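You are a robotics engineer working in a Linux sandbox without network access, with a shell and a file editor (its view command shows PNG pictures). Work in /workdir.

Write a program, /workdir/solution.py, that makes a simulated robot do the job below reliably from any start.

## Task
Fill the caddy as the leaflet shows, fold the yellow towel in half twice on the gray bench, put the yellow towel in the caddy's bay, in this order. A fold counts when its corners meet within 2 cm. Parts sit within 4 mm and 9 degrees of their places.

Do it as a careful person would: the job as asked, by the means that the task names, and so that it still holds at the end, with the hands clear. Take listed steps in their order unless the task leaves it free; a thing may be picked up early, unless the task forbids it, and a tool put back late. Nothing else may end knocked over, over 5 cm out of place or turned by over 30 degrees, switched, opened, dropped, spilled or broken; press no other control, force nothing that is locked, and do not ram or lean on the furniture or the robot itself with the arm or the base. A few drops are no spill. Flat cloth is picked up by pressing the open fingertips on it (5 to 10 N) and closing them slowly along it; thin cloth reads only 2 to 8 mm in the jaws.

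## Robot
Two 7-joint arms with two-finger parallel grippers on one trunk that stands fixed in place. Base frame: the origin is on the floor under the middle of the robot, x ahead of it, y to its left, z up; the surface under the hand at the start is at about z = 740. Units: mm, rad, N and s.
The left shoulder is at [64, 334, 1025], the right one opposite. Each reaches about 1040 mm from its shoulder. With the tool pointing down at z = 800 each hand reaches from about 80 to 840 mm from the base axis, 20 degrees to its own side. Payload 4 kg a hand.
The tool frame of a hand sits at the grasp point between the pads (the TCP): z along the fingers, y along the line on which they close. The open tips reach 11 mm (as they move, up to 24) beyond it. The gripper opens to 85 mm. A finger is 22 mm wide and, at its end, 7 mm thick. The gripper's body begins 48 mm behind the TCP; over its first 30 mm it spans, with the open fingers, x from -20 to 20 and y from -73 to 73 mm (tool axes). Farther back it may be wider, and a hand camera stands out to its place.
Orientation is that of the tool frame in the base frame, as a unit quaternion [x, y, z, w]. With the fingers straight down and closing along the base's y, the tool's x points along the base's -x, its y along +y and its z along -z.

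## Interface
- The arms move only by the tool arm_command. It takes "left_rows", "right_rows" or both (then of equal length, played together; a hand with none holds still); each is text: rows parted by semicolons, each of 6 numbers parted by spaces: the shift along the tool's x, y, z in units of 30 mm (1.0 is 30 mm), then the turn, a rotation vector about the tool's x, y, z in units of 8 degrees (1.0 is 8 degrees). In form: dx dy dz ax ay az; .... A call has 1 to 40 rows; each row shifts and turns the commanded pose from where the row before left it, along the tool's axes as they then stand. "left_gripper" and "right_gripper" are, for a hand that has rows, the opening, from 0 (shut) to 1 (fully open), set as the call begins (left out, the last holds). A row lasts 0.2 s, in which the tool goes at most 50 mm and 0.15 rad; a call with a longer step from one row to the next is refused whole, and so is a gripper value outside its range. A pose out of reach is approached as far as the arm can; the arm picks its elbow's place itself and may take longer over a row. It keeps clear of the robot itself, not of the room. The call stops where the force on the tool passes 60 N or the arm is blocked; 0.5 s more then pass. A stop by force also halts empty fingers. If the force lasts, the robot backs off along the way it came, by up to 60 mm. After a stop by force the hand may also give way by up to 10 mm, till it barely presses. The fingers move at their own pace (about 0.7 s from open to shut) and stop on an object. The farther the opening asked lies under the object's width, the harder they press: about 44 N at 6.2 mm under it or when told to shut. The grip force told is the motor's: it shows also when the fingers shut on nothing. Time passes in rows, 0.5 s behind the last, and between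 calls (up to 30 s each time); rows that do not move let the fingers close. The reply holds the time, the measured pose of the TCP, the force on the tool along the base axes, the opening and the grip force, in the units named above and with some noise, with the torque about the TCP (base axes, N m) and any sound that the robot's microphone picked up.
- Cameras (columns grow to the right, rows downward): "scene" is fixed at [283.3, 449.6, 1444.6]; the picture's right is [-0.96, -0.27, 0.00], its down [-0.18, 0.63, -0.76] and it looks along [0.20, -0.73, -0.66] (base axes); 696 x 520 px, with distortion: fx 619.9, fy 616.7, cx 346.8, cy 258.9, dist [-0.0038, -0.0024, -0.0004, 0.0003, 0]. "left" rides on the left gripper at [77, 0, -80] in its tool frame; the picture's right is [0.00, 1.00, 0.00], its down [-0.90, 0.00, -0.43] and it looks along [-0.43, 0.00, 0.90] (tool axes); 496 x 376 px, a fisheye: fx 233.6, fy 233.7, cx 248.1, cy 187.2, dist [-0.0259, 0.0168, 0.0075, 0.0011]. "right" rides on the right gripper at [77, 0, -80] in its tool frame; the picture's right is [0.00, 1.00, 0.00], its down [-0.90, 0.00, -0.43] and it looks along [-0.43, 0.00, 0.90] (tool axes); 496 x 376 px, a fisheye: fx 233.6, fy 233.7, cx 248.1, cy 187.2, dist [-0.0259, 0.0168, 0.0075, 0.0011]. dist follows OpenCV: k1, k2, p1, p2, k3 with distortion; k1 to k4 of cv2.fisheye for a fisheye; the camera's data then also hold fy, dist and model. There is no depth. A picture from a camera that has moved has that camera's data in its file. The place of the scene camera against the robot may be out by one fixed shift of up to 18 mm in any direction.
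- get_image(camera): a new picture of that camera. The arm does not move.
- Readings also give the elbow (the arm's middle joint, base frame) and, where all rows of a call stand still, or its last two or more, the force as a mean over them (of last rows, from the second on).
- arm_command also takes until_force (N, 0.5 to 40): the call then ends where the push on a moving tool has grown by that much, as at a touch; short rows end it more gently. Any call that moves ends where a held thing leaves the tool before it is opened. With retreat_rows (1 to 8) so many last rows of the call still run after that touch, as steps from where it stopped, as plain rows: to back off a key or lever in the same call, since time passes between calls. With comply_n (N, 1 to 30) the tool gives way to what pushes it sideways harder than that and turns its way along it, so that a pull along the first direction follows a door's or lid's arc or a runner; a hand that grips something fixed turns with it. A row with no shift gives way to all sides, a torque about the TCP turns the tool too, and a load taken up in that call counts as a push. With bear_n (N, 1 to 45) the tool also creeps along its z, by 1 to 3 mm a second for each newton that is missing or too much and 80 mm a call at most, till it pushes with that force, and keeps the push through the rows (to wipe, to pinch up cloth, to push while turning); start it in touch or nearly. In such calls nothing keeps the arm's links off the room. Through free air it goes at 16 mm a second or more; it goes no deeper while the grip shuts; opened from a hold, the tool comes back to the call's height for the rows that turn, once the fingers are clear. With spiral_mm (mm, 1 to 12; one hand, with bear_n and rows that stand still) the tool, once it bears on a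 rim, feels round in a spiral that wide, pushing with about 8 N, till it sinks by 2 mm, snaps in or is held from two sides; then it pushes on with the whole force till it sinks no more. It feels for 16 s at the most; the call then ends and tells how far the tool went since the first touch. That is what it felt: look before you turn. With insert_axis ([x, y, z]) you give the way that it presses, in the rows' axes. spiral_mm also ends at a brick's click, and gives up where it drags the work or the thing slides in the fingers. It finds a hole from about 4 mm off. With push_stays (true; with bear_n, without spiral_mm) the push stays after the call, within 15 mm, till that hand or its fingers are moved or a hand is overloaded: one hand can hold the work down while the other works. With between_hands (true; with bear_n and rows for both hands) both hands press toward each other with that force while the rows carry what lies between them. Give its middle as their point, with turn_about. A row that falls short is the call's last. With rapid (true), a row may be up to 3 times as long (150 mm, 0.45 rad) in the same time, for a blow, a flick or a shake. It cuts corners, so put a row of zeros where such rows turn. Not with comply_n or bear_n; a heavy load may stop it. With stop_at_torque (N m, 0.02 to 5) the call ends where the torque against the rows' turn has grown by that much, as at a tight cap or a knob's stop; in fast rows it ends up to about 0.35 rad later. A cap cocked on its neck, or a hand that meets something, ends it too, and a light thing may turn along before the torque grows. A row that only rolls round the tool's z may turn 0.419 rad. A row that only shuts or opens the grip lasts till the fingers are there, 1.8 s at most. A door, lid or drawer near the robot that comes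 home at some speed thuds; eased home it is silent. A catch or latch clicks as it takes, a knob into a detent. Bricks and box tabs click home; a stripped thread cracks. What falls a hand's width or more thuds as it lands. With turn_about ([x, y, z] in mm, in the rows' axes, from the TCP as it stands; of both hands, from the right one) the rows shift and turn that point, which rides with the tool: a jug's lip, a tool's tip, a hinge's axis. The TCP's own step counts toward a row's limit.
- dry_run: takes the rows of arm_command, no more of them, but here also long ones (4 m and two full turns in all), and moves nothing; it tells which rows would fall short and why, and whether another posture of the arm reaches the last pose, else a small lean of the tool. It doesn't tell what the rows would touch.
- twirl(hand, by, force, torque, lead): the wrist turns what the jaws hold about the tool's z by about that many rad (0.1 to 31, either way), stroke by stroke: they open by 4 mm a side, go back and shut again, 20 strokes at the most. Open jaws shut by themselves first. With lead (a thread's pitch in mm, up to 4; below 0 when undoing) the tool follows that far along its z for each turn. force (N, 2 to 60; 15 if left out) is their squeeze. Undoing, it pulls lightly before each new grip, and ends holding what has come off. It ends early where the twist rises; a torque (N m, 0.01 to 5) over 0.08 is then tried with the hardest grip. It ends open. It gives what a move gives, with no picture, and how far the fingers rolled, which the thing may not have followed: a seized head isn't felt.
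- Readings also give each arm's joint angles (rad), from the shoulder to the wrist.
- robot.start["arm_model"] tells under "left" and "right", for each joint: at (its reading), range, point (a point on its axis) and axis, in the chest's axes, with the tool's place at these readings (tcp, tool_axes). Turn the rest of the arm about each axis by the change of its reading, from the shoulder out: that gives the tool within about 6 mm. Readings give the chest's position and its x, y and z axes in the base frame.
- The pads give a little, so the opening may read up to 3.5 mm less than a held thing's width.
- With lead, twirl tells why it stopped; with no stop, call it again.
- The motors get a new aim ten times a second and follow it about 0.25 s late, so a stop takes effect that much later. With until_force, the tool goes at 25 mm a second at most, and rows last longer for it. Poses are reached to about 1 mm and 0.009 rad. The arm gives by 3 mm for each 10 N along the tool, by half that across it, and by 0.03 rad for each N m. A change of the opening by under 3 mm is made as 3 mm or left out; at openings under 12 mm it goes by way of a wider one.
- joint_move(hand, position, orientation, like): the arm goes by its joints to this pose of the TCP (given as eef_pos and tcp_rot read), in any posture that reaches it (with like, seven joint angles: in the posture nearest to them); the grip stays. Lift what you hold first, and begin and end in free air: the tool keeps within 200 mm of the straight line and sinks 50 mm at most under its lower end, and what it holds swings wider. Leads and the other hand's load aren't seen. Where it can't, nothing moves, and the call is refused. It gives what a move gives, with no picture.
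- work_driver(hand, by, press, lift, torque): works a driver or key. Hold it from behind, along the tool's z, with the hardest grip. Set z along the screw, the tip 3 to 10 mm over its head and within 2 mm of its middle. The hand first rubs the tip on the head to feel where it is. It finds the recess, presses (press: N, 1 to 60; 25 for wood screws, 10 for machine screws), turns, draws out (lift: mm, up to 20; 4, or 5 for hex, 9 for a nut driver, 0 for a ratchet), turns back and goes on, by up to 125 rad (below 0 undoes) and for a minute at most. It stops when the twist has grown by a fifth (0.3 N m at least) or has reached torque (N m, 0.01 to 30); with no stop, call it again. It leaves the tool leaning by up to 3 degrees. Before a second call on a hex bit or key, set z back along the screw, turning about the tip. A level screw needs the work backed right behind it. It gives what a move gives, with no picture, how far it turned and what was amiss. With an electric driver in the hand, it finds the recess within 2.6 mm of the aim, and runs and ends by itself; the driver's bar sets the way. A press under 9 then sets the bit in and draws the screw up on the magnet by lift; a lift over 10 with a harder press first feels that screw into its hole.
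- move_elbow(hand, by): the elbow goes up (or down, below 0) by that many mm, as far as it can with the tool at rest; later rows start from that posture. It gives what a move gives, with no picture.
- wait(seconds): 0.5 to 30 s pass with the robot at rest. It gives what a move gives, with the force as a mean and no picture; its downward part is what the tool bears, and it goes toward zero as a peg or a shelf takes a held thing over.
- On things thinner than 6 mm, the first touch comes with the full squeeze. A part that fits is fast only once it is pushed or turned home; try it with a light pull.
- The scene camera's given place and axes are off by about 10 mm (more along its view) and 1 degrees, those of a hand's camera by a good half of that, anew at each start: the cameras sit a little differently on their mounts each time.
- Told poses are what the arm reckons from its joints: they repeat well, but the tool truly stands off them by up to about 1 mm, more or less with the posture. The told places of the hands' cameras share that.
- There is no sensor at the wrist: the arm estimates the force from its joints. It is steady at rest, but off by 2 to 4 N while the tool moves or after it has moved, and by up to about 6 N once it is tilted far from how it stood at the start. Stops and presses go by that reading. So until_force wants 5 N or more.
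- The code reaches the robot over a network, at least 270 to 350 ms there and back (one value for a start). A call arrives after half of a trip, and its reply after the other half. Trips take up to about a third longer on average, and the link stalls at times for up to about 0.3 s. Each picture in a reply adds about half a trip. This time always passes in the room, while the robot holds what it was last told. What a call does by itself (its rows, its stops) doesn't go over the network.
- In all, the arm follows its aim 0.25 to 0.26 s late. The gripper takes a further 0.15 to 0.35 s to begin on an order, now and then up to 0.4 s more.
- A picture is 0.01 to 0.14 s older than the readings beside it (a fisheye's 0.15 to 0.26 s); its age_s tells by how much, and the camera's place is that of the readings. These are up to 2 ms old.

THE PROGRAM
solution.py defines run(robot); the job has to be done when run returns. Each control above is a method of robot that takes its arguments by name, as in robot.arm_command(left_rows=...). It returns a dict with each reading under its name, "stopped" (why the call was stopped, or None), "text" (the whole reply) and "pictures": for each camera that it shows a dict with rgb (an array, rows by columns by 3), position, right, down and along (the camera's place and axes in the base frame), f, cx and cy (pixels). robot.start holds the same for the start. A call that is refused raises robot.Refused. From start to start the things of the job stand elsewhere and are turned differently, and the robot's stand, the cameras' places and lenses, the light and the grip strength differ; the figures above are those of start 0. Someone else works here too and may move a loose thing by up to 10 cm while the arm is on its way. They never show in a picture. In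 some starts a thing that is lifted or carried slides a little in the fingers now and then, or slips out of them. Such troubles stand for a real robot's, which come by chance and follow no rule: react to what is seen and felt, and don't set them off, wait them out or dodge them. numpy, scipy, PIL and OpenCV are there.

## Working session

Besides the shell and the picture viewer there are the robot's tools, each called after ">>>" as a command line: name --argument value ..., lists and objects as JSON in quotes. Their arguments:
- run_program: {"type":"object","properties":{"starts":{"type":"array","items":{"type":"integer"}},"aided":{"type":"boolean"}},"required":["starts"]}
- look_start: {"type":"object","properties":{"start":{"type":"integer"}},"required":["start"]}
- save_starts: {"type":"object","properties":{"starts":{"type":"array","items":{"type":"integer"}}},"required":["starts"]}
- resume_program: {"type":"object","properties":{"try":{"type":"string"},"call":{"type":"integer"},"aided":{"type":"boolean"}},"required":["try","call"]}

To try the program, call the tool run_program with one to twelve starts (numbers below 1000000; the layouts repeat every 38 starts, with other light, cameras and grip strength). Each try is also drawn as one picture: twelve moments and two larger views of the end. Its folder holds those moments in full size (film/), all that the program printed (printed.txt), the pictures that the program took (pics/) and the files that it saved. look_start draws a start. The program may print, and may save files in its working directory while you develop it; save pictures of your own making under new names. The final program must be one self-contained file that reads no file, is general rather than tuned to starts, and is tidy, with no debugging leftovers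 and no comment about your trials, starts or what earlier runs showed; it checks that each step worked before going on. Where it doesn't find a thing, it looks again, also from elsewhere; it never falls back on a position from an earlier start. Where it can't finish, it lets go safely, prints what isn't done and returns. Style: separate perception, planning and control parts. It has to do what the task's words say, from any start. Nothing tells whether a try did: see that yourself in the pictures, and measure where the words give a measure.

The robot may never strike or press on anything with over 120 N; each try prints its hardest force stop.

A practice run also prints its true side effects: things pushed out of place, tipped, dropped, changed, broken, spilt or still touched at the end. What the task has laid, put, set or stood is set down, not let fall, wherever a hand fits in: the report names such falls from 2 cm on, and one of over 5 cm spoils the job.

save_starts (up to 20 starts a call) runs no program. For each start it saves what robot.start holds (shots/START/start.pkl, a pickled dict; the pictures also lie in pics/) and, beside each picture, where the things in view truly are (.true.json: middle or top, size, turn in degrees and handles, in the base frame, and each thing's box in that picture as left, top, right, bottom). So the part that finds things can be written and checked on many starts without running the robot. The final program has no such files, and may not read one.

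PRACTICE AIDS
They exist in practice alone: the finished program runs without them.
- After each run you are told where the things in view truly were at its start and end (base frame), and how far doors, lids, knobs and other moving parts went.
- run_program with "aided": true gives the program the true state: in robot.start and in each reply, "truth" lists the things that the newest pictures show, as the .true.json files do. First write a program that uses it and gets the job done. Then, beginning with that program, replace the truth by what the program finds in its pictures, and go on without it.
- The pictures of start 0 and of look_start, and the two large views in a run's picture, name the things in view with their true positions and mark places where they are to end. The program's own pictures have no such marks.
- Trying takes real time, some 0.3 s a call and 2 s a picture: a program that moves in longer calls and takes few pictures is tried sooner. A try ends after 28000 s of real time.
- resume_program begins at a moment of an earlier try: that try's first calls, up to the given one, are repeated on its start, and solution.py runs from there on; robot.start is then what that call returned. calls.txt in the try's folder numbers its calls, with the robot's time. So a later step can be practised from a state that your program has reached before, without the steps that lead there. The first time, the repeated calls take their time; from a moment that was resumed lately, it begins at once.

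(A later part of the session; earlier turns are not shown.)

```bash
cd /workdir; cat src/28_towel.py src/40_arm.py; cat exp/_th.py exp/full.py exp/_fh.py src/90_dev.py
```

```text
# ============================================================================
# Perception: the towel
# ============================================================================

class Outline:
    """The towel's border as seen from above, as points round it."""

    def __init__(self, border, cut):
        self.border = border
        self.cut = cut  # the points at which it runs out of sight
        moments = cv2.moments(np.float32(border[:, :2]))
        self.area = moments["m00"]
        self.middle = vec(moments["m10"] / self.area, moments["m01"] / self.area, BENCH_Z)

    def farthest_along(self, direction):
        return self.border[(self.border @ heading(direction)).argmax()]

    def index(self, point):
        return np.linalg.norm(self.border - point, axis=1).argmin()

    def stretch(self, start, end):
        """The border's points from one of them to another, the shorter way round."""
        first, last = sorted((self.index(start), self.index(end)))
        return min(self.border[first:last + 1], np.vstack([self.border[last:], self.border[:first + 1]]), key=len)

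    def inward(self, point):
        """The direction into the cloth from a point on the border."""
        around = np.roll(self.border, 25 - self.index(point), axis=0)[:51]
        chord = around[-12:].mean(axis=0) - around[:12].mean(axis=0)
        return bearing(chord) + 90

    def side(self, frame, half):
        """The straight line, as a point and its outward normal, along the side at x = half[0] of a frame."""
        x, y, _ = frame.local(self.border).T
        on_side = (x > 0) & (np.abs(y) < half[1] - 16)
        slope, offset = least_squares(lambda line: np.polyval(line, y[on_side]) - x[on_side], [0, half[0]],
                                      loss="soft_l1").x
        return frame.apply(vec(offset, 0, 0)), frame.R @ unit(vec(1, -slope, 0))

    def panel(self, direction):
        """The four-sided figure that fits the border, facing about in a direction."""
        centre, size, turn = cv2.minAreaRect(np.float32(self.border[:, :2]))
        first = round(wrap(direction - turn) / 90)
        sides = [self.side(Pose([*centre, BENCH_Z], rot_z(turn + 90 * k)), np.roll(size, k) / 2)
                 for k in range(first, first + 4)]
        corners = [np.linalg.solve([n, m, UP], [n @ p, m @ q, BENCH_Z])
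                   for (p, n), (q, m) in zip(sides, sides[1:] + sides[:1])]
        beyond = np.array([(self.border - p) @ n for p, n in sides[1:] + sides[:1]])
        strays = np.where(beyond == beyond.max(axis=0), np.abs(beyond), 0).max(axis=1)
        blunts = [distance(corner, self.border[self.index(corner)]) for corner in corners]
        return Panel(np.array(corners), strays, np.array(blunts))


@dataclass
class Panel:
    """Cloth that lies as a rectangle, more or less."""
    corners: np.ndarray  # far left, near left, near right, far right
    strays: np.ndarray   # how far the border leaves the side that follows each corner
    blunts: np.ndarray   # how far the cloth falls short of each corner

    @property
    def middle(self):
        return self.corners.mean(axis=0)

    @property
    def direction(self):
        return bearing(self.corners[0] - self.corners[1] + self.corners[3] - self.corners[2])

    @property
    def lengths(self):
        """The lengths of its left and right sides."""
        return vec(distance(*self.corners[:2]), distance(*self.corners[2:]))

    @property
    def widths(self):
        """The lengths of its far and near sides."""
        return vec(distance(*self.corners[::3]), distance(*self.corners[1:3]))


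def is_yellow(view, depth):
    """Mask of the pixels that are at least so deep a yellow."""
    red, blue, _ = cv2.split(view.tone)
    return (blue < -depth) & (red > -0.16) & (red < 0.44)


def is_towel(view, scene):
    """1 on the pixels that show the towel, 0 on those where glare may have bleached it, -1 on the others."""
    _, green, blue = cv2.split(cv2.GaussianBlur(view.rgb, (0, 0), 0.7))
    bench = (view.fit("bench") > 3) & (view.clear > 0)
    tint = green - blue - (np.median((green - blue)[bench]) if bench.any() else 25)
    sure = is_yellow(view, 0.22) | (is_yellow(view, 0) & (green > 215) & (tint > 19))
    others = scene.lookalikes(view, "bamboo") | view.cover(scene.part_shapes(), 3)
    return np.select([others, sure, (green > 232) & (tint > -6)], [-1, 1, 0], -1)


def largest_contour(mask):
    """The cells (column, row) round the largest patch of a mask."""
    contours = cv2.findContours(mask, cv2.RETR_EXTERNAL, cv2.CHAIN_APPROX_NONE)[0]
    return max(contours, key=cv2.contourArea, default=np.zeros((1, 1, 2), np.int32))[:, 0]


def snapped(contour, yellowness):
    """The cells (column, row) of a contour, each moved across it to where the yellow begins."""
    along = unit(np.roll(contour, -4, axis=0) - np.roll(contour, 4, axis=0))
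    inward, offsets = along[:, ::-1] * (1, -1), np.arange(-3, 3.1, 0.5)
    profiles = sample(yellowness, contour[:, None] + inward[:, None] * offsets[:, None])
    slope = np.gradient(cv2.GaussianBlur(profiles, (5, 5), 1.2), axis=1)
    return contour + inward * peak_offsets(slope, offsets, slope.argmax(axis=1))[0][:, None]


def find_towel(views, scene, height):
    """The outline of the towel, taken to lie this high over the bench, or None."""
    x0, _, y0, y1 = scene.bench
    grid, level = Grid(x0 - 5, x0 + 620, y0 + 350, y1 + 5, 1.5), BENCH_Z + height
    votes = grid.blend(views, [is_towel(view, scene) for view in views], level)
    green, blue = (grid.blend(views, [view.rgb[..., k] for view in views], level) for k in (1, 2))
    unseen = grid.blend(views, [1.0] * len(views), level) < 0.5
    seeds = np.int32(np.select([votes > 0.5, unseen | (votes < -0.5)], [2, 1], 0))
    edges = cv2.GaussianBlur(cv2.merge([green, blue, 2 * (green - blue)]), (0, 0), 1)
    cloth = np.uint8(cv2.watershed(np.uint8(np.clip(edges, 0, 255)), seeds) == 2)
    cloth = cv2.morphologyEx(cv2.morphologyEx(cloth, cv2.MORPH_OPEN, disc(1)), cv2.MORPH_CLOSE, disc(3))
    hull = np.zeros_like(cloth)
    fill_hull(hull, largest_contour(cloth), 1)
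    contour = largest_contour(cloth | (hull & (votes > -0.5) & (green > 244)))
    if cv2.contourArea(contour) * grid.step ** 2 < 4000:
        return None
    cells = snapped(contour, green - blue)
    border = np.c_[grid.origin + grid.step * cells[:, ::-1], np.full(len(cells), BENCH_Z)]
    return Outline(border, border[cv2.dilate(np.uint8(unseen), disc(3))[contour[:, 1], contour[:, 0]] > 0])


def silhouette(view):
    """Mask of the towel against the room, whose wood is redder; a thin tip may be little yellower than the wall."""
    red, blue, _ = cv2.split(view.tone)
    lemon = -blue - 2 * red
    sure = np.uint8(is_yellow(view, 0.22) & (lemon > 0.06))
    near, around = (cv2.dilate(sure, disc(radius)) > 0 for radius in (16, 30))
    wall = np.median(blue[around & ~near]) if sure.any() else 0.0
    pale = near & is_yellow(view, np.clip(0.09 - wall, 0.05, 0.22)) & (lemon > -0.03)
    return cv2.fillPoly(np.zeros_like(red), [largest_contour(cv2.dilate(np.uint8(pale), disc(1)))], 1)


def hanging_length(view, top):
    """About how far the towel hangs down from a point."""
    x, y, z = view.rays(np.argwhere(silhouette(view))[:, ::-1]).T
    offset = top - view.camera.p
    return np.clip(offset[2] - (z / np.hypot(x, y)).min() * np.hypot(*offset[:2]), 200, 400)


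def hanging_tip(views, top, bite):
    """The point `bite` into the lowest tip of the towel that hangs from a point, or None.

    The towel is what is left of the space there after each view has carved away what it shows empty;
    a true tip, unlike an edge of that leftover, looks pointed in every view.
    """
    points = top + np.moveaxis(np.mgrid[-128:129:4, -128:129:4, -420:-130:3], 0, -1).reshape(65, -1, 3)
    votes = pointed = 0
    for view in views:
        mask, pixels = silhouette(view), view.project(points)
        votes = votes + sample((4 * mask - 3) * view.clear, pixels)
        pointed = pointed + sample(np.maximum(1 - 2 * cv2.GaussianBlur(mask, (0, 0), 6), 0), pixels) / len(views)
    towel = points[votes > 1.5]
    if len(towel) < 300:
        return None
    tip = towel[(150 * pointed[votes > 1.5] - towel[:, 2]).argmax()]
    around = towel[np.linalg.norm(towel - tip, axis=1) < 26]
    return tip + bite * unit(around.mean(axis=0) + 4 * UP - tip)


# ============================================================================
# Control: the arms
# ============================================================================

class Trouble(Exception):
    """A step did not work out; the text says which and how."""


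class Arm:
    """One arm, its gripper and its camera."""

    def __init__(self, rig, side):
        self.rig, self.side = rig, side
        start = rig.robot.start
        self.reach = Reach(start["arm_model"][side], np.array(start["chest position"], float))
        self.mount = np.zeros(6)
        self.aim = self.pose  # the pose that the motors were last sent to

    def _read(self, name):
        return self.rig.reading[f"{self.side}_{name}"]

    @property
    def pose(self):
        return Pose(self._read("eef_pos"), Rotation.from_quat(self._read("tcp_rot")).as_matrix())

    @property
    def joints(self):
        return np.array(self._read("joint angles"), float)

    @property
    def force(self):
        return np.array(self._read("wrist_force"), float)

    @property
    def width(self):
        return float(self._read("width"))

    @property
    def grip_force(self):
        return float(self._read("finger_force"))

    def holds(self):
        return self.width > 1 and self.grip_force > 5

    def look(self):
        picture = self.rig.robot.get_image(camera=self.side)["pictures"][self.side]
        return View(picture, self.mount, self.pose, self.width)

    def move(self, *goals, **options):
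        """Go through the poses in straight lines; tells why the motion stopped, or None."""
        return self.rig.move({self: goals}, **options)

    def shift(self, shift, **options):
        return self.move(self.aim.shifted(shift), **options)

    def hold_still(self, rows=1, opening=None, **options):
        return self.rig.play({self: [self.aim] * rows}, opening, 0, **options)

    def set_opening(self, opening):
        self.hold_still(1, opening)

    def go(self, goal, relief, opening=None, load=None):
        """Go to a pose over everything in the relief, with the points of a load in the tool frame."""
        self.raise_elbow()
        for by_joints in (False, True):
            if by_joints:
                self.move(next(overhead_poses(self.reach, self.pose), self.pose), opening=opening)
                self.regroup(next(overhead_poses(self.reach, goal), goal), goal)
            path = route(self.reach, relief, self.aim, goal, self.joints, max(self.width, opening or 0), load,
                         -1.0 if by_joints else -0.03)
            if path:
                self.run(path, opening)
            if self.is_at(goal):
                return
        raise Trouble(f"the {self.side} arm cannot get to a pose")

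    def raise_elbow(self):
        shoulder_angle = self.reach.posture([self.pose])[0][0, 1]
        sag = self.reach.shoulder[2] + self.reach.upper * np.cos(shoulder_angle) - self._read("elbow")[2]
        if sag > 30:
            self.rig.note(self.rig.robot.move_elbow(hand=self.side, by=float(min(sag, 400))))

    def run(self, path, opening=None):
        stopped = self.rig.play({self: path}, opening)
        if stopped:
            raise Trouble(f"the {self.side} arm was stopped on its way: {stopped}")

    def look_at(self, point, camera, relief, facing=None):
        """A view of a point from about a place, or None if the arm can't get one."""
        pose = vantage(self.reach, relief, point, camera, self.joints, facing)
        if pose is None:
            return None
        self.go(pose, relief)
        return self.look()

    def is_at(self, goal, slack=9.0):
        return self.pose.is_near(goal, slack, 0.06)

    def regroup(self, goal, onward=None):
        """Go to a pose by the joints, ending in a posture that is untwisted there or at an onward pose."""
        onward = onward or goal
        like = self.reach.follow(between(onward, goal, 12), self.reach.posture([onward])[0][0])[1]
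        try:
            self.rig.note(self.rig.robot.joint_move(
                hand=self.side, position=goal.p.tolist(), like=like.tolist(),
                orientation=Rotation.from_matrix(goal.R).as_quat().tolist()))
        except self.rig.robot.Refused as refusal:
            raise Trouble(f"the {self.side} arm cannot reach a pose: {refusal}")


def row_text(start, end):
    step = start.inverse() @ end
    return " ".join(f"{x:.5f}" for x in (*step.p / 30, *Rotation.from_matrix(step.R).as_rotvec(degrees=True) / 8))


class Rig:
    """The link to the robot: turns paths into rows and keeps the newest reading."""

    def __init__(self, robot):
        self.robot, self.reading = robot, robot.start
        self.left, self.right = Arm(self, "left"), Arm(self, "right")

    def other(self, arm):
        return self.left if arm is self.right else self.right

    def note(self, reading):
        """Take in a reading. An aim that its arm has not reached is given up; a near one is nudged toward it."""
        self.reading = reading
        for arm in (self.left, self.right):
            near = arm.is_at(arm.aim, 3.0)
            arm.aim = between(arm.aim, arm.pose, 4)[0] if near else arm.pose

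    def play(self, paths, opening=None, settle=1, **options):
        """Run dense paths of equal length, one pose a row; tells why the motion stopped, or None."""
        paths = {arm: path + path[-1:] * settle for arm, path in paths.items()}
        for first in range(0, len(next(iter(paths.values()))), 40):
            for arm, path in paths.items():
                poses = [path[first - 1] if first else arm.aim] + path[first:first + 40]
                options[f"{arm.side}_rows"] = ";".join(row_text(a, b) for a, b in zip(poses, poses[1:]))
                arm.aim = poses[-1]
                if opening is not None:
                    options[f"{arm.side}_gripper"] = float(np.clip(opening / FULL_OPENING, 0, 1))
            self.note(self.robot.arm_command(**options))
            if self.reading["stopped"]:
                return self.reading["stopped"]
        return None

    def move(self, goals, step=45.0, opening=None, settle=1, **options):
        """Take one or both hands through their poses, in step with each other."""
        paths, poses = {arm: [] for arm in goals}, {arm: arm.aim for arm in goals}
        for stage in zip(*goals.values()):
            count = max(rows_needed(poses[arm], goal, step) for arm, goal in zip(goals, stage))
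            for arm, goal in zip(goals, stage):
                paths[arm] += between(poses[arm], goal, count)
                poses[arm] = goal
        return self.play(paths, opening, settle, **options)


def print(*a): log('!!', *a); builtins.print(*a)
def corners(spy): return np.array(spy.truth['yellow towel']['own_corners'], float)
def spread(spy):
    C = corners(spy); return round(max(distance(a, b) for a in C for b in C))
def I(a): return str(np.round(a).astype(int).tolist()).replace(', ', ',')
class Enough(Exception): pass
def towel_hook(spy, limit=99, until=9999):
    count = [0]
    def before(name):
        f = getattr(Folder, name)
        def g(self, *a, **k):
            count[0] += 1
            if count[0] > limit or spy.last['time'] > until: raise Enough()
            log('!! STEP', name, f'#{spy.n} t{spy.last["time"]}'); return f(self, *a, **k)
        setattr(Folder, name, g)
    for n in ('fetch', 'open_out', 'lay_anew', 'fold_sheet', 'fold_strip', 'stow'): before(n)
    def looked(self, o, *a, **k):
        sc = self.scene
        pickle.dump(dict(bench=sc.bench, frames=[(f.p, f.R) for f in (sc.caddy, sc.board, sc.leaflet)], mount=self.right.mount), open('scene.pkl', 'wb'))
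        if 'yellow towel' not in spy.truth: return
        C = corners(spy); p = o.panel(10)
        m = misfit(p, self.sheet, self.folds)
        if m < 5:
            F = Pose(p.middle, rot_z(p.direction)); L = F.local(C)
            pairs = sorted(distance(a, b) for a, b in itertools.combinations(C, 2))
            log(f'!!   panel#{spy.n} f{self.folds} m{m:.2f}', I(p.middle[:2]), round(p.direction), 'L', p.lengths, 'W', p.widths, 'stray', I(p.strays), 'blunt', I(p.blunts), 'C', I(L), I([pairs[:4], pairs[:2], pairs[-1:]][self.folds]))
        else: log(f'!!   look#{spy.n}', f'area {o.area / np.prod(TOWEL):.2f}', 'cut', len(o.cut), 'flaws', I([h.flaw for h in hems(o)]), 'C', I(C - self.site.corner))
    wrapm(Folder, 'look', looked)
    def pinched(self, r, holds, station, *a, **k):
        if 'yellow towel' not in spy.truth: return
        C = corners(spy)
        log('!!   pinch', *[f"{arm.side[0]} w{arm.width} at{I(self.fingertips(arm)[:2] - self.site.corner[:2])} corner {min(distance(c, arm.pose.apply(FINGERTIPS)) for c in C):.0f}" for arm in holds])
    wrapm(Folder, 'pinch', pinched)
    wrapm(Folder, 'gather', lambda self, r, poses, op, *a: all(self.has_cloth(arm) for arm in poses) or log(f'!!   MISS#{spy.n} op{op}', *[f'{arm.side[0]} w{arm.width} lean{180 - tilt_of(arm.pose):.0f}' for arm in poses]))
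    def caught(self, r, arm):
        C = corners(spy); k = np.argmin([distance(c, arm.pose.p) for c in C])
        log(f'!!   caught {arm.side[0]} w{arm.width} L{r:.0f} corner{k}', I(arm.pose.local(C[k])), 'z', I(C[:, 2]))
    wrapm(Folder, 'catch_lowest', caught)
    f = hanging_tip
    def tip(views, top, bite):
        t = f(views, top, bite); C = corners(spy); log('!!   tip', None if t is None else I(t - top), 'true', I(C[C[:, 2].argmin()] - top)); return t
    globals()['hanging_tip'] = tip
def load_scene(rig, run):
    d = pickle.load(open(f'/workdir/runs/{run}/scene.pkl', 'rb')); rig.right.mount = d['mount']
    return Scene(d['bench'], *[Pose(*f) for f in d['frames']])
job = run
def run(robot):
    spy = Spy(robot); hook(spy); towel_hook(spy, 14, 1300)
    wrapm(Packer, 'fill', lambda s, r: log(f'!! FILLED #{spy.n} t{spy.last["time"]}'))
    try: job(spy)
    except Enough: print('ENOUGH')
    log('!! END spread', spread(spy), f't{spy.last["time"]}')
def hook(spy):
    def err(part, pose):
        t = spy.truth.get(part.name)
        return f"err{pose.apply(part.middle) - t['centre']} tilt {tilt_of(pose):.1f}/{t['tilt']}" + (f" yaw {wrap(pose.yaw - t['yaw'] - 90, 90):.1f}" if part.turns else '') if t else ''
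    def found(tag):
        def after(sc, r, part, *a, **k):
            f = sc.parts.get(part); log('>', tag, part.name, r, f and f'{f.likeness:.2f} ' + err(part, f.pose))
        return after
    for n in ('confirm', 'confirm_in_hole', 'seek'): wrapm(Scene, n, found(n))
    wrapm(Scene, 'finding_in_hole', lambda sc, r, part, v: log('> inhole', part.name, f'{r.likeness:.2f}', err(part, r.pose)))
    wrapm(Scene, 'held_pose', lambda sc, r, part, view, exp: log('> held', 'slid' if distance(r.p, exp.p) > 0.01 else 'same', r.p - exp.p, f'L{likeness(sc.sights(part, [view], view.tool.p), view.tool @ r):.2f}', err(part, view.tool @ r)))
    def cad(sc, r, *a):
        t = spy.truth['green caddy']; log('> caddy', r, np.round(sc.caddy.p[:2], 2).tolist(), f'{sc.caddy.yaw:.2f}', t['centre'], t['yaw'] + 90)
    wrapm(Scene, 'confirm_caddy', cad)
    f = Packer.feel_into_hole
    def lower(self, part, place):
        r = f(self, part, place); log('> lowered', r, self.arm.pose.p - place.p); return r
    Packer.feel_into_hole = lower
    g = Packer.pick
    def pick(self, part, plan):
        fl = lambda P: f"{wrap(bearing(P.R[:,1])+90):.0f}/{np.degrees(np.arcsin(P.R[2,0])):.0f}"
        log('>> PLAN', part.name, f'{plan.cost:.1f}', (plan.start @ plan.grip.tool).p, fl(plan.start @ plan.grip.tool), '->', (plan.target @ plan.grip.tool).p, fl(plan.target @ plan.grip.tool), plan.grip.opening)
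        return g(self, part, plan)
    Packer.pick = pick
import builtins, os, time, pickle, json
np.set_printoptions(precision=1, suppress=True, linewidth=170)
_log = open('log.txt', 'w')
def log(*a): builtins.print(*a, file=_log, flush=True)
try: START = int(os.getcwd().split('start')[-1])
except ValueError: START = -1
class Spy:
    """wraps the robot: logs calls, keeps truth"""
    def __init__(s, robot):
        s.r = robot; s.start = robot.start; s.Refused = robot.Refused; s.t0 = time.time(); s.n = 0
        s.truth = {}; s.rec = []; s.trace = []; s.last = robot.start; s.note(robot.start)
    def note(s, r):
        for t in r.get('truth') or []: s.truth[t['name']] = t
    def __getattr__(s, name):
        f = getattr(s.r, name)
        def g(**kw):
            r = f(**kw); s.n += 1; s.note(r)
            if name == 'get_image':
                log(f"#{s.n} img {kw['camera']}")
                s.rec.append(dict(n=s.n, camera=kw['camera'], truth=r.get('truth'), reading={k: v for k, v in s.last.items() if k not in ('pictures', 'text', 'truth', 'arm_model')}))
                pickle.dump(s.rec, open('rec.pkl', 'wb'))
            elif name != 'dry_run':
                s.last = r
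                if 'yellow towel' in s.truth: s.trace.append(dict(n=s.n, t=r['time'], C=np.array(s.truth['yellow towel']['own_corners'], float), **{h: (np.array(r[h + '_eef_pos']), np.array(r[h + '_tcp_rot']), r[h + '_width']) for h in ('left', 'right')})); pickle.dump(s.trace, open('trace.pkl', 'wb'))
                hs = [h for h in ('left', 'right') if h + '_rows' in kw or kw.get('hand') == h]
                opts = {k: (round(v, 2) if isinstance(v, float) else v) for k, v in kw.items() if 'rows' not in k and k not in ('position', 'orientation', 'like', 'hand')}
                if 'out of reach' in r['text'] or 'fell short' in r['text']: log('!! SHORT', [l[:160] for l in r['text'].split('\n') if 'reach' in l or 'short' in l][:1])
                extra = [l for l in r['text'].split('\n') if l and l.split(':')[0] not in r and not l.startswith('truth')]
                log(f"  #{s.n} {name[:5]} t{r['time']} r{time.time()-s.t0:.0f}", *[f"{h[0]}{np.array(r[h+'_eef_pos'])} F{np.array(r[h+'_wrist_force'])} w{r[h+'_width']}/{r[h+'_finger_force']:.0f} q{np.array(r[h+'_joint angles'])[2:]}" for h in hs], opts or '', (r['stopped'] or '')[:75], *extra)
            return r
        return g
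    def at(s, name):
        t = s.truth[name]; return np.array(t.get('centre', t.get('top')), float)
def for_cam(c, R): return Pose(np.array(c, float) - R @ CAMERA_AT, R)
def wrapm(cls, name, after):
    f = getattr(cls, name)
    def g(self, *a, **k):
        r = f(self, *a, **k); after(self, r, *a, **k); return r
    setattr(cls, name, g)
```

```bash
cd /workdir; cat lg.sh; ls runs | tail -20; ./lg.sh 057 | cut -c1-220 | head -230
```

```text
#!/bin/bash
# lg.sh RUN [pattern]: summary lines of a run's log
d=$(ls -d /workdir/runs/$1* | head -${3:-9}); for r in $d; do echo "== ${r##*/}"; grep -- "${2:-^!!}" $r/log.txt | cut -c1-200; done
048_start21
048_start33
049_start20
050_start20
051_start20
052_start20
053_start20
054_start39
054_start42
054_start46
054_start54
055_start20
056_start41
056_start48
056_start51
056_start59
057_start41
057_start48
057_start51
057_start59
== 057_start41
!!   look#20 area 0.26 cut 0 flaws [190,147] C [[286,-48,1],[237,22,17],[380,-64,20],[398,-138,31]]
!! STEP fetch #20 t47.0
!!   look#22 area 0.24 cut 0 flaws [205,144] C [[286,-48,1],[237,22,17],[380,-64,20],[398,-138,31]]
!!   pinch r w3.7 at[262,4] corner 15
!!   look#34 area 0.31 cut 0 flaws [185,90] C [[266,133,7],[331,92,15],[168,151,8],[133,132,1]]
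!! STEP open_out #34 t82.9
!!   pinch r w3.3 at[123,122] corner 22
!!   tip [-10,-9,-318] true [5,5,-336]
!!   caught l w1.5 L319 corner1 [28,-3,10] z [1150,1050,1181,1392]
!!   tip [-11,-38,-299] true [-8,-46,-321]
!!   caught r w1.5 L300 corner3 [20,2,42] z [1202,1368,1163,1074]
!!   look#68 area 0.57 cut 108 flaws [288,24] C [[161,233,1],[287,407,25],[77,206,1],[285,-1,8]]
!!   MISS#73 op28.0 r w0.0 lean4
!!   pinch r w1.9 at[96,210] corner 13
!!   look#86 area 0.78 cut 0 flaws [19,47] C [[150,362,1],[303,317,3],[295,25,11],[60,64,1]]
!! STEP lay_anew #86 t212.2
!!   pinch l w2.2 at[180,337] corner 33 r w2.2 at[99,67] corner 31
!!   panel#103 f0 m2.57 [554,255] 1 L [217.9 219.5] W [315.5 308.7] stray [4,2,3,2] blunt [1,3,4,3] C [[66,158,3],[-81,157,1],[-80,-147,1],[67,-155,5]] [147,147,304,313]
!! STEP lay_anew #103 t257.7
!!   MISS#111 op42.0 l w2.2 lean0 r w0.0 lean0
!!   pinch l w2.2 at[140,315] corner 17 r w2.2 at[143,32] corner 17
!!   panel#126 f0 m3.63 [554,243] 1 L [224.2 207.3] W [298.8 313.5] stray [4,6,17,5] blunt [2,7,6,5] C [[-107,157,1],[42,144,4],[62,-161,1],[-98,-158,3]] [150,160,306,315]
!! STEP lay_anew #126 t318.6
!!   pinch l w2.2 at[138,298] corner 32 r w2.2 at[153,17] corner 34
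!!   panel#143 f0 m2.51 [551,245] 1 L [218.5 218.7] W [313.6 312.7] stray [2,2,3,2] blunt [2,3,3,1] C [[69,155,3],[-78,155,1],[-81,-156,1],[65,-156,4]] [146,147,311,311]
!! STEP lay_anew #143 t364.2
!!   pinch l w2.2 at[135,299] corner 18 r w2.2 at[138,15] corner 15
!!   look#160 area 0.63 cut 0 flaws [5,120] C [[159,325,1],[247,326,4],[249,14,3],[161,11,1]]
!! STEP open_out #160 t408.7
!!   pinch r w2.2 at[149,26] corner 19
!!   tip [54,-4,-306] true [65,9,-336]
!!   caught l w1.9 L313 corner1 [29,-1,17] z [1165,1060,1176,1391]
!!   tip [-8,-61,-303] true [-12,-57,-326]
!!   caught r w1.5 L306 corner3 [23,-5,-10] z [1206,1367,1164,1072]
!!   tip [-7,61,-306] true [-1,71,-325]
!!   caught l w1.5 L309 corner1 [18,0,-5] z [1164,1074,1182,1376]
!!   look#208 area 0.53 cut 52 flaws [68,26] C [[141,203,3],[291,402,41],[107,175,1],[342,0,3]]
!!   MISS#213 op28.0 r w0.0 lean1
!!   pinch r w2.2 at[125,183] corner 16
!!   look#226 area 0.73 cut 0 flaws [61,44] C [[123,201,5],[334,298,1],[293,-4,2],[57,38,7]]
!! FAILED 
== 057_start48
!!   look#20 area 0.23 cut 0 flaws [182,185] C [[183,23,1],[136,87,20],[284,17,1],[274,-65,50]]
!! STEP fetch #20 t45.4
!!   look#22 area 0.21 cut 0 flaws [194,176] C [[183,23,1],[136,87,20],[284,17,1],[274,-65,50]]
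!!   pinch r w4.1 at[160,64] corner 13
!!   look#34 area 0.33 cut 0 flaws [232,42] C [[285,169,23],[346,43,36],[187,159,4],[98,149,1]]
!! STEP open_out #34 t76.7
!!   pinch r w3.2 at[100,118] corner 38
!!   tip [-1,-19,-321] true [-9,-25,-347]
!!   caught l w1.7 L323 corner1 [29,3,17] z [1219,1046,1153,1417]
!!   tip [-36,51,-323] true [-37,59,-341]
!!   caught r w1.7 L333 corner3 [-2,-1,24] z [1188,1367,1216,1074]
!!   look#68 area 0.56 cut 99 flaws [183,123] C [[84,239,1],[296,413,21],[159,213,1],[291,5,1]]
!!   MISS#73 op28.0 r w0.0 lean2
!!   pinch r w2.3 at[103,241] corner 14
!!   look#86 area 0.76 cut 0 flaws [63,18] C [[328,1,13],[293,275,8],[115,264,3],[30,94,1]]
!! STEP lay_anew #86 t208.1
!!   MISS#92 op42.0 l w2.3 lean0 r w0.0 lean7
!!   MISS#96 op44.0 r w0.0 lean6
!!   MISS#100 op80.0 r w0.0 lean7
!! towel: the fingers did not catch it
!!   look#110 area 0.73 cut 0 flaws [70,23] C [[343,23,5],[278,279,7],[100,251,3],[35,77,1]]
!! STEP lay_anew #110 t263.9
!!   MISS#116 op42.0 l w2.3 lean0 r w0.0 lean10
!!   MISS#120 op44.0 r w0.0 lean9
!!   pinch l w2.3 at[58,111] corner 34 r w2.3 at[336,65] corner 7
!!   panel#133 f0 m0.84 [590,150] 1 L [243.4 263.2] W [308.6 312.3] stray [5,4,4,5] blunt [3,2,5,0] C [[111,-160,7],[-126,-159,2],[-123,157,1],[78,147,3]] [201,237,309,316]
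!! STEP fold_sheet #133 t328.3
!!   pinch l w2.3 at[211,319] corner 40 r w2.3 at[217,34] corner 79
!!     pinched#142 w2.3/2.3 [[77,-161,4],[-127,-161,2],[-130,156,1],[39,145,3]]
!!     hang#143 w2.3/2.3 [[11,-159,37],[-2,-158,42],[1,158,40],[16,149,36]]
!!   panel#150 f1 m0.78 [593,96] 27 L [315.9 311.2] W [146.3 145.3] stray [6,4,5,2] blunt [3,7,3,1] C [[-159,66,1],[-160,66,3],[158,71,2],[154,70,1]] [2,4]
!! STEP fold_strip #150 t370.1
!!   pinch l w3.2 at[178,164] corner 141 r w3.2 at[227,68] corner 191
!!     pinched#157 w3.2/3.2 [[-143,73,1],[-143,73,3],[140,82,2],[138,80,1]]
!!     hang#158 w3.2/3.2 [[-13,77,36],[-24,78,43],[-8,79,37],[-12,73,36]]
!!   panel#167 f2 m0.24 [536,90] 1 L [158.4 158.1] W [145.5 145.1] stray [2,2,1,2] blunt [3,3,2,3] C [[-81,71,5],[-77,71,7],[-70,75,1],[-70,69,3]] [12]
!! STEP stow #167 t416.7
!!   pinch r w1.7 at[183,117] corner 123
!!   smoothed#181 [42.0] 86 [[73,169,-57],[75,85,-76],[82,163,-61],[77,162,-57]]
!!   panel#187 f2 m3.24 [656,-133] -4 L [162.3 131.6] W [176.2 163.6] stray [4,9,10,7] blunt [4,6,12,8] C [[63,87,36],[71,3,17],[73,81,32],[68,80,36]] [86]
!! FAILED 
== 057_start51
!!   look#20 area 0.22 cut 0 flaws [191,177] C [[94,18,1],[39,74,24],[188,32,1],[194,-58,3]]
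!! STEP fetch #20 t46.0
!!   look#22 area 0.21 cut 0 flaws [188,188] C [[94,18,1],[39,74,24],[188,32,1],[194,-58,3]]
!!   pinch r w2.7 at[57,62] corner 26
!!   look#34 area 0.27 cut 0 flaws [231,101] C [[243,135,13],[373,52,20],[185,186,17],[128,150,1]]
!! STEP open_out #34 t76.2
!!   pinch r w4.1 at[129,133] corner 23
!!   tip [-48,-39,-270] true [-53,-33,-296]
!!   caught l w1.7 L280 corner1 [29,-2,-2] z [1273,1098,1174,1376]
!!   tip [5,-31,-299] true [6,-32,-321]
!!   caught r w1.7 L300 corner3 [15,0,0] z [1187,1370,1191,1083]
!!   look#71 area 0.46 cut 55 flaws [274,41] C [[124,197,1],[290,409,42],[118,218,1],[320,3,1]]
!!   pinch r w0.7 at[136,219] corner 20
!! towel: it slipped from the fingers
!!   look#87 area 0.25 cut 0 flaws [167,92] C [[162,193,6],[301,104,1],[118,128,3],[111,133,1]]
!! STEP open_out #87 t208.5
!!   pinch r w3.7 at[91,96] corner 39
!!   tip [40,-31,-255] true [43,-24,-277]
!!   caught l w1.7 L263 corner2 [23,0,4] z [1361,1196,1120,1283]
!! towel: the hands did not get it to its place: out of reach
!! STEP fetch #113 t281.0
!!   look#116 area 0.18 cut 0 flaws [212,127] C [[119,99,1],[167,199,1],[269,130,8],[179,173,1]]
!!   pinch r w3.7 at[73,133] corner 58
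!!   look#128 area 0.26 cut 0 flaws [236,68] C [[330,116,1],[314,142,31],[181,204,2],[105,182,3]]
!! STEP open_out #128 t316.2
!!   pinch l w2.4 at[127,168] corner 13
!!   tip [20,-31,-323] true [17,-29,-344]
!!   caught r w2.0 L325 corner1 [21,0,6] z [1137,1051,1212,1394]
!!   tip [0,58,-289] true [-7,69,-312]
!!   caught l w2.0 L292 corner3 [29,4,-11] z [1173,1376,1180,1080]
!!   tip [-2,-61,-281] true [9,-51,-318]
!!   caught r w1.7 L285 corner1 [36,0,21] z [1168,1078,1207,1368]
!!   look#177 area 0.58 cut 66 flaws [283,72] C [[101,205,12],[306,-8,3],[166,208,5],[293,404,47]]
!!   pinch r w1.7 at[119,206] corner 9
!!   look#191 area 0.62 cut 0 flaws [171,21] C [[309,6,2],[26,90,1],[166,109,1],[327,289,22]]
!! FAILED 
== 057_start59
!!   look#20 area 0.20 cut 0 flaws [179,222] C [[217,44,1],[201,127,26],[326,36,1],[277,-47,1]]
!! STEP open_out #20 t45.6
!!   pinch r w2.9 at[213,114] corner 30
!!   tip [12,62,-344] true [9,59,-370]
!!   caught l w1.6 L347 corner3 [26,-1,14] z [1165,1380,1129,1026]
!!   tip [0,-67,-297] true [-5,-67,-319]
!!   caught r w2.0 L300 corner1 [20,0,-6] z [1150,1081,1220,1370]
!!   look#57 area 0.55 cut 107 flaws [99,27] C [[92,179,4],[319,-5,9],[144,238,3],[287,405,22]]
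!!   pinch r w1.6 at[110,182] corner 16
!!   look#71 area 0.68 cut 0 flaws [88,16] C [[306,15,25],[33,102,1],[132,212,1],[320,316,1]]
!! STEP lay_anew #71 t169.6
!!   pinch l w2.3 at[61,133] corner 29 r w2.3 at[313,52] corner 10
!!   look#89 area 0.75 cut 0 flaws [80,72] C [[301,19,27],[270,285,5],[37,278,1],[133,82,1]]
!! STEP open_out #89 t228.2
!!   pinch l w1.2 at[56,264] corner 19
!! towel: the hands did not get it to its place: stopped in row 6 (left hand): the held thing left the tool; the commanded pose is now the measured one
!!   look#105 area 0.18 cut 0 flaws [186,197] C [[77,315,10],[30,258,2],[3,209,-65],[25,221,1]]
!! STEP open_out #105 t267.5
!!   pinch l w4.4 at[23,200] corner 23
!!   tip None true [10,-36,-251]
!!   tip [-36,-73,-173] true [14,44,-255]
!!   tip None true [9,-35,-250]
!! towel: its lowest corner could not be caught
!! STEP fetch #140 t345.6
!!   look#143 area 0.23 cut 0 flaws [214,170] C [[215,231,15],[119,201,2],[162,125,17],[258,118,1]]
!!   pinch r w2.3 at[107,188] corner 14
!!   look#155 area 0.48 cut 0 flaws [168,113] C [[231,116,9],[323,78,2],[295,110,2],[184,195,1]]
!! STEP open_out #155 t380.9
!!   pinch l w2.3 at[124,177] corner 52
!!   tip [-31,-63,-155] true [-35,-46,-250]
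!!   tip [-33,-64,-248] true [-36,-64,-269]
!!   caught r w2.0 L250 corner1 [21,0,25] z [1262,1126,1156,1328]
!!   tip [8,57,-333] true [-1,56,-349]
!!   caught l w2.0 L336 corner3 [9,0,1] z [1192,1374,1127,1054]
!!   tip [5,-62,-299] true [10,-64,-318]
!!   caught r w1.6 L302 corner1 [21,0,19] z [1171,1075,1202,1388]
!!   look#211 area 0.56 cut 118 flaws [60,240] C [[149,164,15],[303,-11,1],[101,232,9],[291,393,36]]
!!   MISS#216 op28.0 r w0.0 lean10
!!   pinch r w2.0 at[118,236] corner 10
!!   look#229 area 0.70 cut 0 flaws [110,15] C [[100,246,1],[26,61,1],[334,12,12],[382,244,15]]
!! FAILED 
```

```bash
cd /workdir; cat tmp/mv.py; ./lg.sh 056 'STEP\|look#\|panel#\|MISS\|towel:' | cut -c1-170; ./lg.sh 054 'STEP\|look#\|panel#\|MISS\|towel:' | cut -c1-170 | head -90
```

```text
import sys; sys.path.insert(0,'/workdir')
from dev import *
# mv.py cols scale run:slice ...
ims=[];L=[]
for a in sys.argv[3:]:
    run,ns=a.split(':',1); V=views(run)
    V=eval('V['+ns+']') if ':' in ns else [v for v in V if v.n in eval(ns+',')]
    ims+=[v.rgb for v in V]; L+=[f'{run[4:]} {v.side[0]}{v.n}' for v in V]
show(ims,int(sys.argv[1]),float(sys.argv[2]),L)
== 056_start41
!!   look#20 area 0.26 cut 0 flaws [207,137] C [[286,-48,1],[237,22,17],[380,-64,20],[398,-138,31]]
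!! STEP fetch #20 t46.9
!!   look#22 area 0.24 cut 0 flaws [200,146] C [[286,-48,1],[237,22,17],[380,-64,20],[398,-138,31]]
!!   look#33 area 0.32 cut 0 flaws [242,39] C [[273,142,7],[373,16,12],[204,173,22],[95,157,2]]
!! STEP open_out #33 t78.8
!!   look#70 area 0.50 cut 49 flaws [266,58] C [[127,185,2],[290,394,13],[113,209,1],[320,-3,4]]
!!   MISS#75 op28 r w0.0 lean7
!!   look#87 area 0.46 cut 0 flaws [271,23] C [[330,5,2],[366,279,4],[326,10,18],[48,37,4]]
!! STEP lay_anew #87 t216.8
!!   panel#101 f0 m0.92 [523,236] 0 L [273.6 271.8] W [290.7 288.6] stray [3,3,4,4] blunt [3,5,1,3] C [[-134,143,3],[-138,-145,3],[108,-146,5],[103,144,13]] [237,246,288,
!! STEP fold_sheet #101 t264.6
!!   panel#117 f1 m0.60 [538,209] 28 L [292.8 293.9] W [154.8 156.1] stray [4,3,3,3] blunt [5,6,1,4] C [[146,73,5],[-143,77,5],[-148,73,2],[147,74,2]] [4,7]
!! STEP fold_strip #117 t307.6
!! towel: the hands did not get it to its place: out of reach
!!   look#145 area 0.32 cut 0 flaws [186,43] C [[217,174,1],[183,222,2],[-39,159,-24],[-41,149,-14]]
!! STEP open_out #145 t383.5
!!   look#192 area 0.55 cut 128 flaws [16,281] C [[290,399,45],[96,220,8],[285,-19,22],[138,179,8]]
!!   look#205 area 0.72 cut 0 flaws [102,35] C [[323,288,1],[317,12,1],[14,63,6],[166,214,1]]
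== 056_start48
!!   look#20 area 0.23 cut 0 flaws [185,183] C [[183,23,1],[136,87,20],[284,17,1],[274,-65,50]]
!! STEP fetch #20 t45.1
!!   look#22 area 0.21 cut 0 flaws [191,180] C [[183,23,1],[136,87,20],[284,17,1],[274,-65,50]]
!!   look#33 area 0.39 cut 0 flaws [238,32] C [[285,138,3],[359,40,29],[282,260,3],[96,143,1]]
!! STEP open_out #33 t76.2
!! towel: its lowest corner could not be caught
!!   look#95 area 0.31 cut 0 flaws [200,74] C [[184,207,1],[296,128,6],[165,228,1],[46,105,1]]
!! STEP open_out #95 t213.5
!! towel: its lowest corner could not be caught
!! STEP fetch #149 t327.1
!!   look#152 area 0.23 cut 0 flaws [227,130] C [[206,138,1],[266,166,18],[149,105,1],[79,200,2]]
!!   look#165 area 0.25 cut 0 flaws [233,95] C [[170,182,43],[130,91,2],[146,177,1],[324,134,19]]
!! STEP open_out #165 t368.8
!! towel: its lowest corner could not be caught
!!   look#211 area 0.33 cut 0 flaws [147,96] C [[321,163,1],[240,112,26],[70,204,3],[116,116,1]]
!! STEP open_out #211 t465.6
!! towel: the hands did not get it to its place: stopped in row 8 (left hand): the force on the tool passed its limit at 60 N (the readings are from after the stop); the 
== 056_start51
!!   look#20 area 0.22 cut 0 flaws [192,175] C [[94,18,1],[39,74,24],[188,32,1],[194,-58,3]]
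!! STEP fetch #20 t45.7
!!   look#22 area 0.21 cut 0 flaws [191,189] C [[94,18,1],[39,74,24],[188,32,1],[194,-58,3]]
!!   look#36 area 0.30 cut 0 flaws [208,27] C [[184,197,1],[355,58,16],[164,159,1],[123,179,1]]
!! STEP open_out #36 t79.7
!!   look#73 area 0.47 cut 60 flaws [288,31] C [[118,208,5],[290,410,29],[105,224,6],[298,4,7]]
!!   look#86 area 0.81 cut 0 flaws [65,14] C [[307,6,3],[328,266,47],[59,246,3],[1,80,1]]
!! STEP lay_anew #86 t206.3
!!   panel#102 f0 m1.32 [471,194] -3 L [244.8 260.3] W [313.  309.6] stray [2,3,5,5] blunt [2,4,3,1] C [[108,-158,8],[-127,-155,1],[-124,157,1],[76,154,3]] [200,236,312,3
!! STEP fold_sheet #102 t259.6
!!   panel#121 f1 m0.56 [479,145] 27 L [315.1 313.8] W [147.5 144.9] stray [4,3,3,4] blunt [6,5,2,1] C [[-160,69,2],[-157,71,2],[157,73,2],[157,70,1]] [3,3]
!! STEP fold_strip #121 t305.3
!! towel: the hands did not get it to its place: out of reach
!!   panel#144 f2 m3.32 [472,141] -24 L [149.5  98.8] W [156.9 140.6] stray [12,4,12,11] blunt [21,1,2,1] C [[-50,74,2],[-65,70,1],[-23,73,2],[-37,69,1]] [41]
!! STEP open_out #144 t369.0
!! towel: its lowest corner could not be caught
== 056_start59
!!   look#20 area 0.20 cut 0 flaws [180,222] C [[217,44,1],[201,127,26],[326,36,1],[277,-47,1]]
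!! STEP open_out #20 t45.5
!!   look#53 area 0.53 cut 81 flaws [107,30] C [[101,173,1],[314,-3,13],[137,222,3],[288,400,38]]
!!   look#66 area 0.71 cut 0 flaws [98,16] C [[316,13,1],[32,89,1],[134,177,1],[309,303,6]]
!! STEP lay_anew #66 t159.2
!!   MISS#74 op42.0 l w2.3 lean0 r w0.0 lean13
!!   panel#88 f0 m1.79 [574,224] 3 L [273.3 263.1] W [293.7 291.6] stray [6,2,2,7] blunt [5,1,2,1] C [[83,-140,3],[116,151,1],[-134,147,1],[-135,-149,1]] [218,250,292,295
!! STEP fold_sheet #88 t223.1
!!   panel#104 f1 m0.52 [590,193] 29 L [293.8 292.2] W [157.4 157.3] stray [4,3,3,2] blunt [3,5,5,3] C [[-147,72,1],[146,76,1],[147,78,3],[-150,74,2]] [3,4]
!! STEP fold_strip #104 t265.4
!! towel: the hands did not get it to its place: out of reach
!!   panel#122 f2 m2.10 [585,187] 49 L [158.5 160.8] W [120.7 156.6] stray [14,13,3,10] blunt [2,21,1,4] C [[54,39,1],[61,32,1],[58,-9,1],[57,43,1]] [51]
!! STEP open_out #122 t313.2
!!   look#193 area 0.49 cut 58 flaws [87,24] C [[96,189,1],[264,349,2],[126,206,15],[334,14,13]]
!!   look#206 area 0.57 cut 0 flaws [67,25] C [[309,25,13],[248,286,19],[197,342,13],[48,141,1]]
== 054_start39
!!   look#20 area 0.24 cut 0 flaws [180,198] C [[168,-33,1],[156,44,31],[292,-29,3],[218,-135,7]]
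!! STEP fetch #20 t44.3
!!   look#22 area 0.22 cut 0 flaws [186,204] C [[168,-33,1],[156,44,31],[292,-29,3],[218,-135,7]]
!!   look#36 area 0.28 cut 0 flaws [174,95] C [[335,153,4],[169,105,5],[147,200,1],[261,18,1]]
!! STEP open_out #36 t79.9
!!   look#82 area 0.44 cut 37 flaws [239,112] C [[369,62,9],[150,244,2],[290,391,20],[137,151,1]]
!!   look#95 area 0.80 cut 0 flaws [62,63] C [[140,-6,19],[354,23,1],[353,270,4],[64,273,1]]
!! STEP lay_anew #95 t219.9
!!   look#109 area 0.85 cut 0 flaws [63,24] C [[387,-51,1],[104,-22,5],[78,218,1],[364,255,1]]
!! STEP lay_anew #109 t256.7
!!   panel#125 f0 m0.69 [476,94] 0 L [311.6 310.2] W [293.2 287.1] stray [3,4,5,3] blunt [3,3,0,1] C [[154,-149,15],[152,147,12],[-155,143,6],[-147,-142,15]] [285,296,301
!! STEP fold_sheet #125 t310.4
!!   panel#142 f1 m0.67 [476,65] 28 L [298.2 292. ] W [156.9 155.6] stray [5,6,3,3] blunt [5,5,1,2] C [[-150,43,1],[146,45,1],[149,73,6],[-141,75,14]] [29,35]
!! STEP fold_strip #142 t354.7
!!   look#165 area 0.30 cut 0 flaws [165,164] C [[23,75,1],[25,66,14],[74,184,2],[76,185,7]]
!! STEP open_out #165 t415.9
!!   look#236 area 0.48 cut 69 flaws [195,55] C [[107,181,13],[287,19,1],[150,286,6],[272,415,18]]
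!!   look#249 area 0.71 cut 0 flaws [41,22] C [[358,20,24],[86,84,4],[178,279,9],[321,322,15]]
== 054_start42
!!   look#20 area 0.25 cut 0 flaws [185,170] C [[97,79,1],[57,149,22],[191,88,1],[190,-17,1]]
!! STEP open_out #20 t44.9
!!   look#53 area 0.61 cut 121 flaws [278,68] C [[289,-31,9],[163,149,1],[292,403,21],[83,205,1]]
!!   panel#67 f0 m3.65 [513,123] -2 L [257.5 304.5] W [282.7 297.2] stray [12,4,11,14] blunt [7,5,5,15] C [[-141,-148,1],[-135,148,2],[80,144,3],[157,-124,13]] [215,279,2
!! STEP lay_anew #67 t160.6
!!   panel#81 f0 m0.60 [476,147] -3 L [311.1 312.8] W [294.4 288.7] stray [5,4,4,3] blunt [2,1,6,3] C [[154,-147,13],[146,150,13],[-161,147,1],[-152,-139,1]] [286,297,306
!! STEP fold_sheet #81 t196.8
!!   panel#97 f1 m1.13 [478,112] 28 L [303.  289.2] W [156.9 155.7] stray [3,2,3,2] blunt [5,4,1,2] C [[-152,77,1],[146,77,1],[151,77,2],[-141,75,3]] [5,12]
!! STEP fold_strip #97 t238.2
!!   panel#118 f2 m3.97 [418,92] 10 L [182.7 144.8] W [171.  153.5] stray [20,22,15,15] blunt [14,24,14,2] C [[-103,37,1],[-67,2,1],[-42,94,1],[-50,81,1]] [95]
!! STEP open_out #118 t290.7
!! towel: its lowest corner could not be caught
!!   look#153 area 0.21 cut 0 flaws [182,201] C [[202,83,1],[220,126,8],[175,131,1],[162,154,1]]
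!! STEP open_out #153 t363.7
!!   look#198 area 0.44 cut 56 flaws [61,263] C [[291,-11,1],[190,185,23],[289,409,27],[104,219,1]]
!!   look#211 area 0.77 cut 0 flaws [37,39] C [[106,29,1],[194,276,23],[377,283,4],[340,7,4]]
== 054_start46
!!   look#20 area 0.23 cut 0 flaws [198,160] C [[258,26,1],[224,109,17],[349,14,28],[352,-59,1]]
!! STEP open_out #20 t45.4
!!   look#57 area 0.50 cut 44 flaws [257,17] C [[102,167,7],[321,0,20],[104,211,1],[288,394,56]]
!!   MISS#62 op28 r w0.0 lean2
!!   panel#74 f0 m0.97 [602,88] 1 L [307.3 314.6] W [290.6 294.2] stray [2,4,3,3] blunt [3,1,6,1] C [[-154,147,9],[-156,-146,2],[154,-144,13],[158,146,1]] [290,293,310,31
!! STEP fold_sheet #74 t180.9
!!   panel#90 f1 m0.51 [592,55] 27 L [294.6 296.6] W [156.4 157. ] stray [3,3,2,1] blunt [1,5,1,1] C [[147,81,8],[-148,75,4],[-150,77,1],[145,75,1]] [4,9]
!! STEP fold_strip #90 t223.2
!!   panel#108 f2 m0.24 [540,46] 1 L [148.8 149.2] W [154.4 154.4] stray [2,1,3,1] blunt [1,3,1,2] C [[-61,82,1],[-72,77,8],[-75,80,2],[-66,79,1]] [14]
!! STEP stow #108 t274.0
!!   panel#121 f2 m1.48 [721,-314] -8 L [157.2 160.3] W [146.7 137.7] stray [2,5,5,2] blunt [3,3,7,2] C [[81,74,7],[75,52,14],[75,66,10],[77,64,9]] [24]
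== 054_start54
!!   look#20 area 0.24 cut 0 flaws [186,189] C [[212,112,1],[195,194,22],[303,113,1],[278,16,1]]
!! STEP open_out #20 t45.0
!!   look#63 area 0.44 cut 36 flaws [242,71] C [[293,-10,21],[116,152,1],[291,386,47],[98,209,9]]
!!   panel#76 f0 m0.95 [563,96] 1 L [307.5 314.7] W [286.1 294.5] stray [5,5,5,4] blunt [2,2,8,1] C [[-157,-144,1],[-147,150,1],[161,148,4],[159,-141,5]] [289,294,308,315
!! STEP fold_sheet #76 t177.2
!!   panel#93 f1 m0.93 [586,79] 30 L [299.9 289. ] W [163.7 152.6] stray [7,2,4,8] blunt [9,1,0,4] C [[-138,78,3],[154,48,1],[147,82,4],[-147,79,1]] [9,35]
!! STEP fold_strip #93 t225.2
!!   panel#116 f2 m1.36 [537,69] -2 L [159.2 153.5] W [156.5 167.4] stray [14,13,12,6] blunt [8,16,12,6] C [[-55,86,1],[-67,50,1],[-80,72,1],[-82,69,2]] [37]
!! STEP stow #116 t285.7
!!   panel#128 f2 m3.03 [677,-203] 5 L [174.3 160.5] W [164.1 147. ] stray [12,2,7,15] blunt [16,1,1,10] C [[90,38,7],[52,81,10],[74,79,7],[67,80,10]] [57]
```

```bash
cd /workdir; python3 tmp/mv.py 4 0.9 057_start41:68,86,103,126,160,226 057_start48:68,86,133 057_start59:57,71,89 ; cat tmp/lays.py | head -40
```

```text
import sys; sys.path.insert(0,'/workdir')
from dev import *
I=lambda a: str(np.round(a).astype(int).tolist()).replace(', ',',')
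for run in sorted(glob.glob('runs/05[4-9]*')):
    r=run[5:]
    if not os.path.exists(run+'/scene.pkl'): continue
    d=pickle.load(open(run+'/scene.pkl','rb')); sc=Scene(d['bench'],*[Pose(*f) for f in d['frames']]); S=Site(sc); T={t['n']:t for t in pickle.load(open(run+'/trace.pkl','rb'))}
    L=open(run+'/log.txt').read().split('\n'); step=None
    for l in L:
        if 'STEP' in l: step=l.split()[2]
        m=re.search(r"#(\d+) arm_c.*'until_force': 6}",l)
        if m and ' l[' in l and ' r[' in l:
            n=int(m.group(1)); t=T[n]; tips={h:Pose(t[h][0],Rotation.from_quat(t[h][1]).as_matrix()).apply(FINGERTIPS) for h in ('left','right')}
            mid=(tips['left']+tips['right'])/2; C=t['C']; o=np.argsort(C[:,2]); lo=o[:2][np.argsort(-C[o[:2],1])]; hi=o[2:][np.argsort(-C[o[2:],1])]
            e=T.get(n+1); 
            print(r,step[:4],n,'front',round(sc.bench[0]-S.corner[0]),'d',round(distance(*tips.values())),'top',I(C[hi]-mid),'low',I(C[lo]-mid),'z0',round(mid[2]-740),'laid',I(e['C'][lo]-S.corner) if e else '')
```

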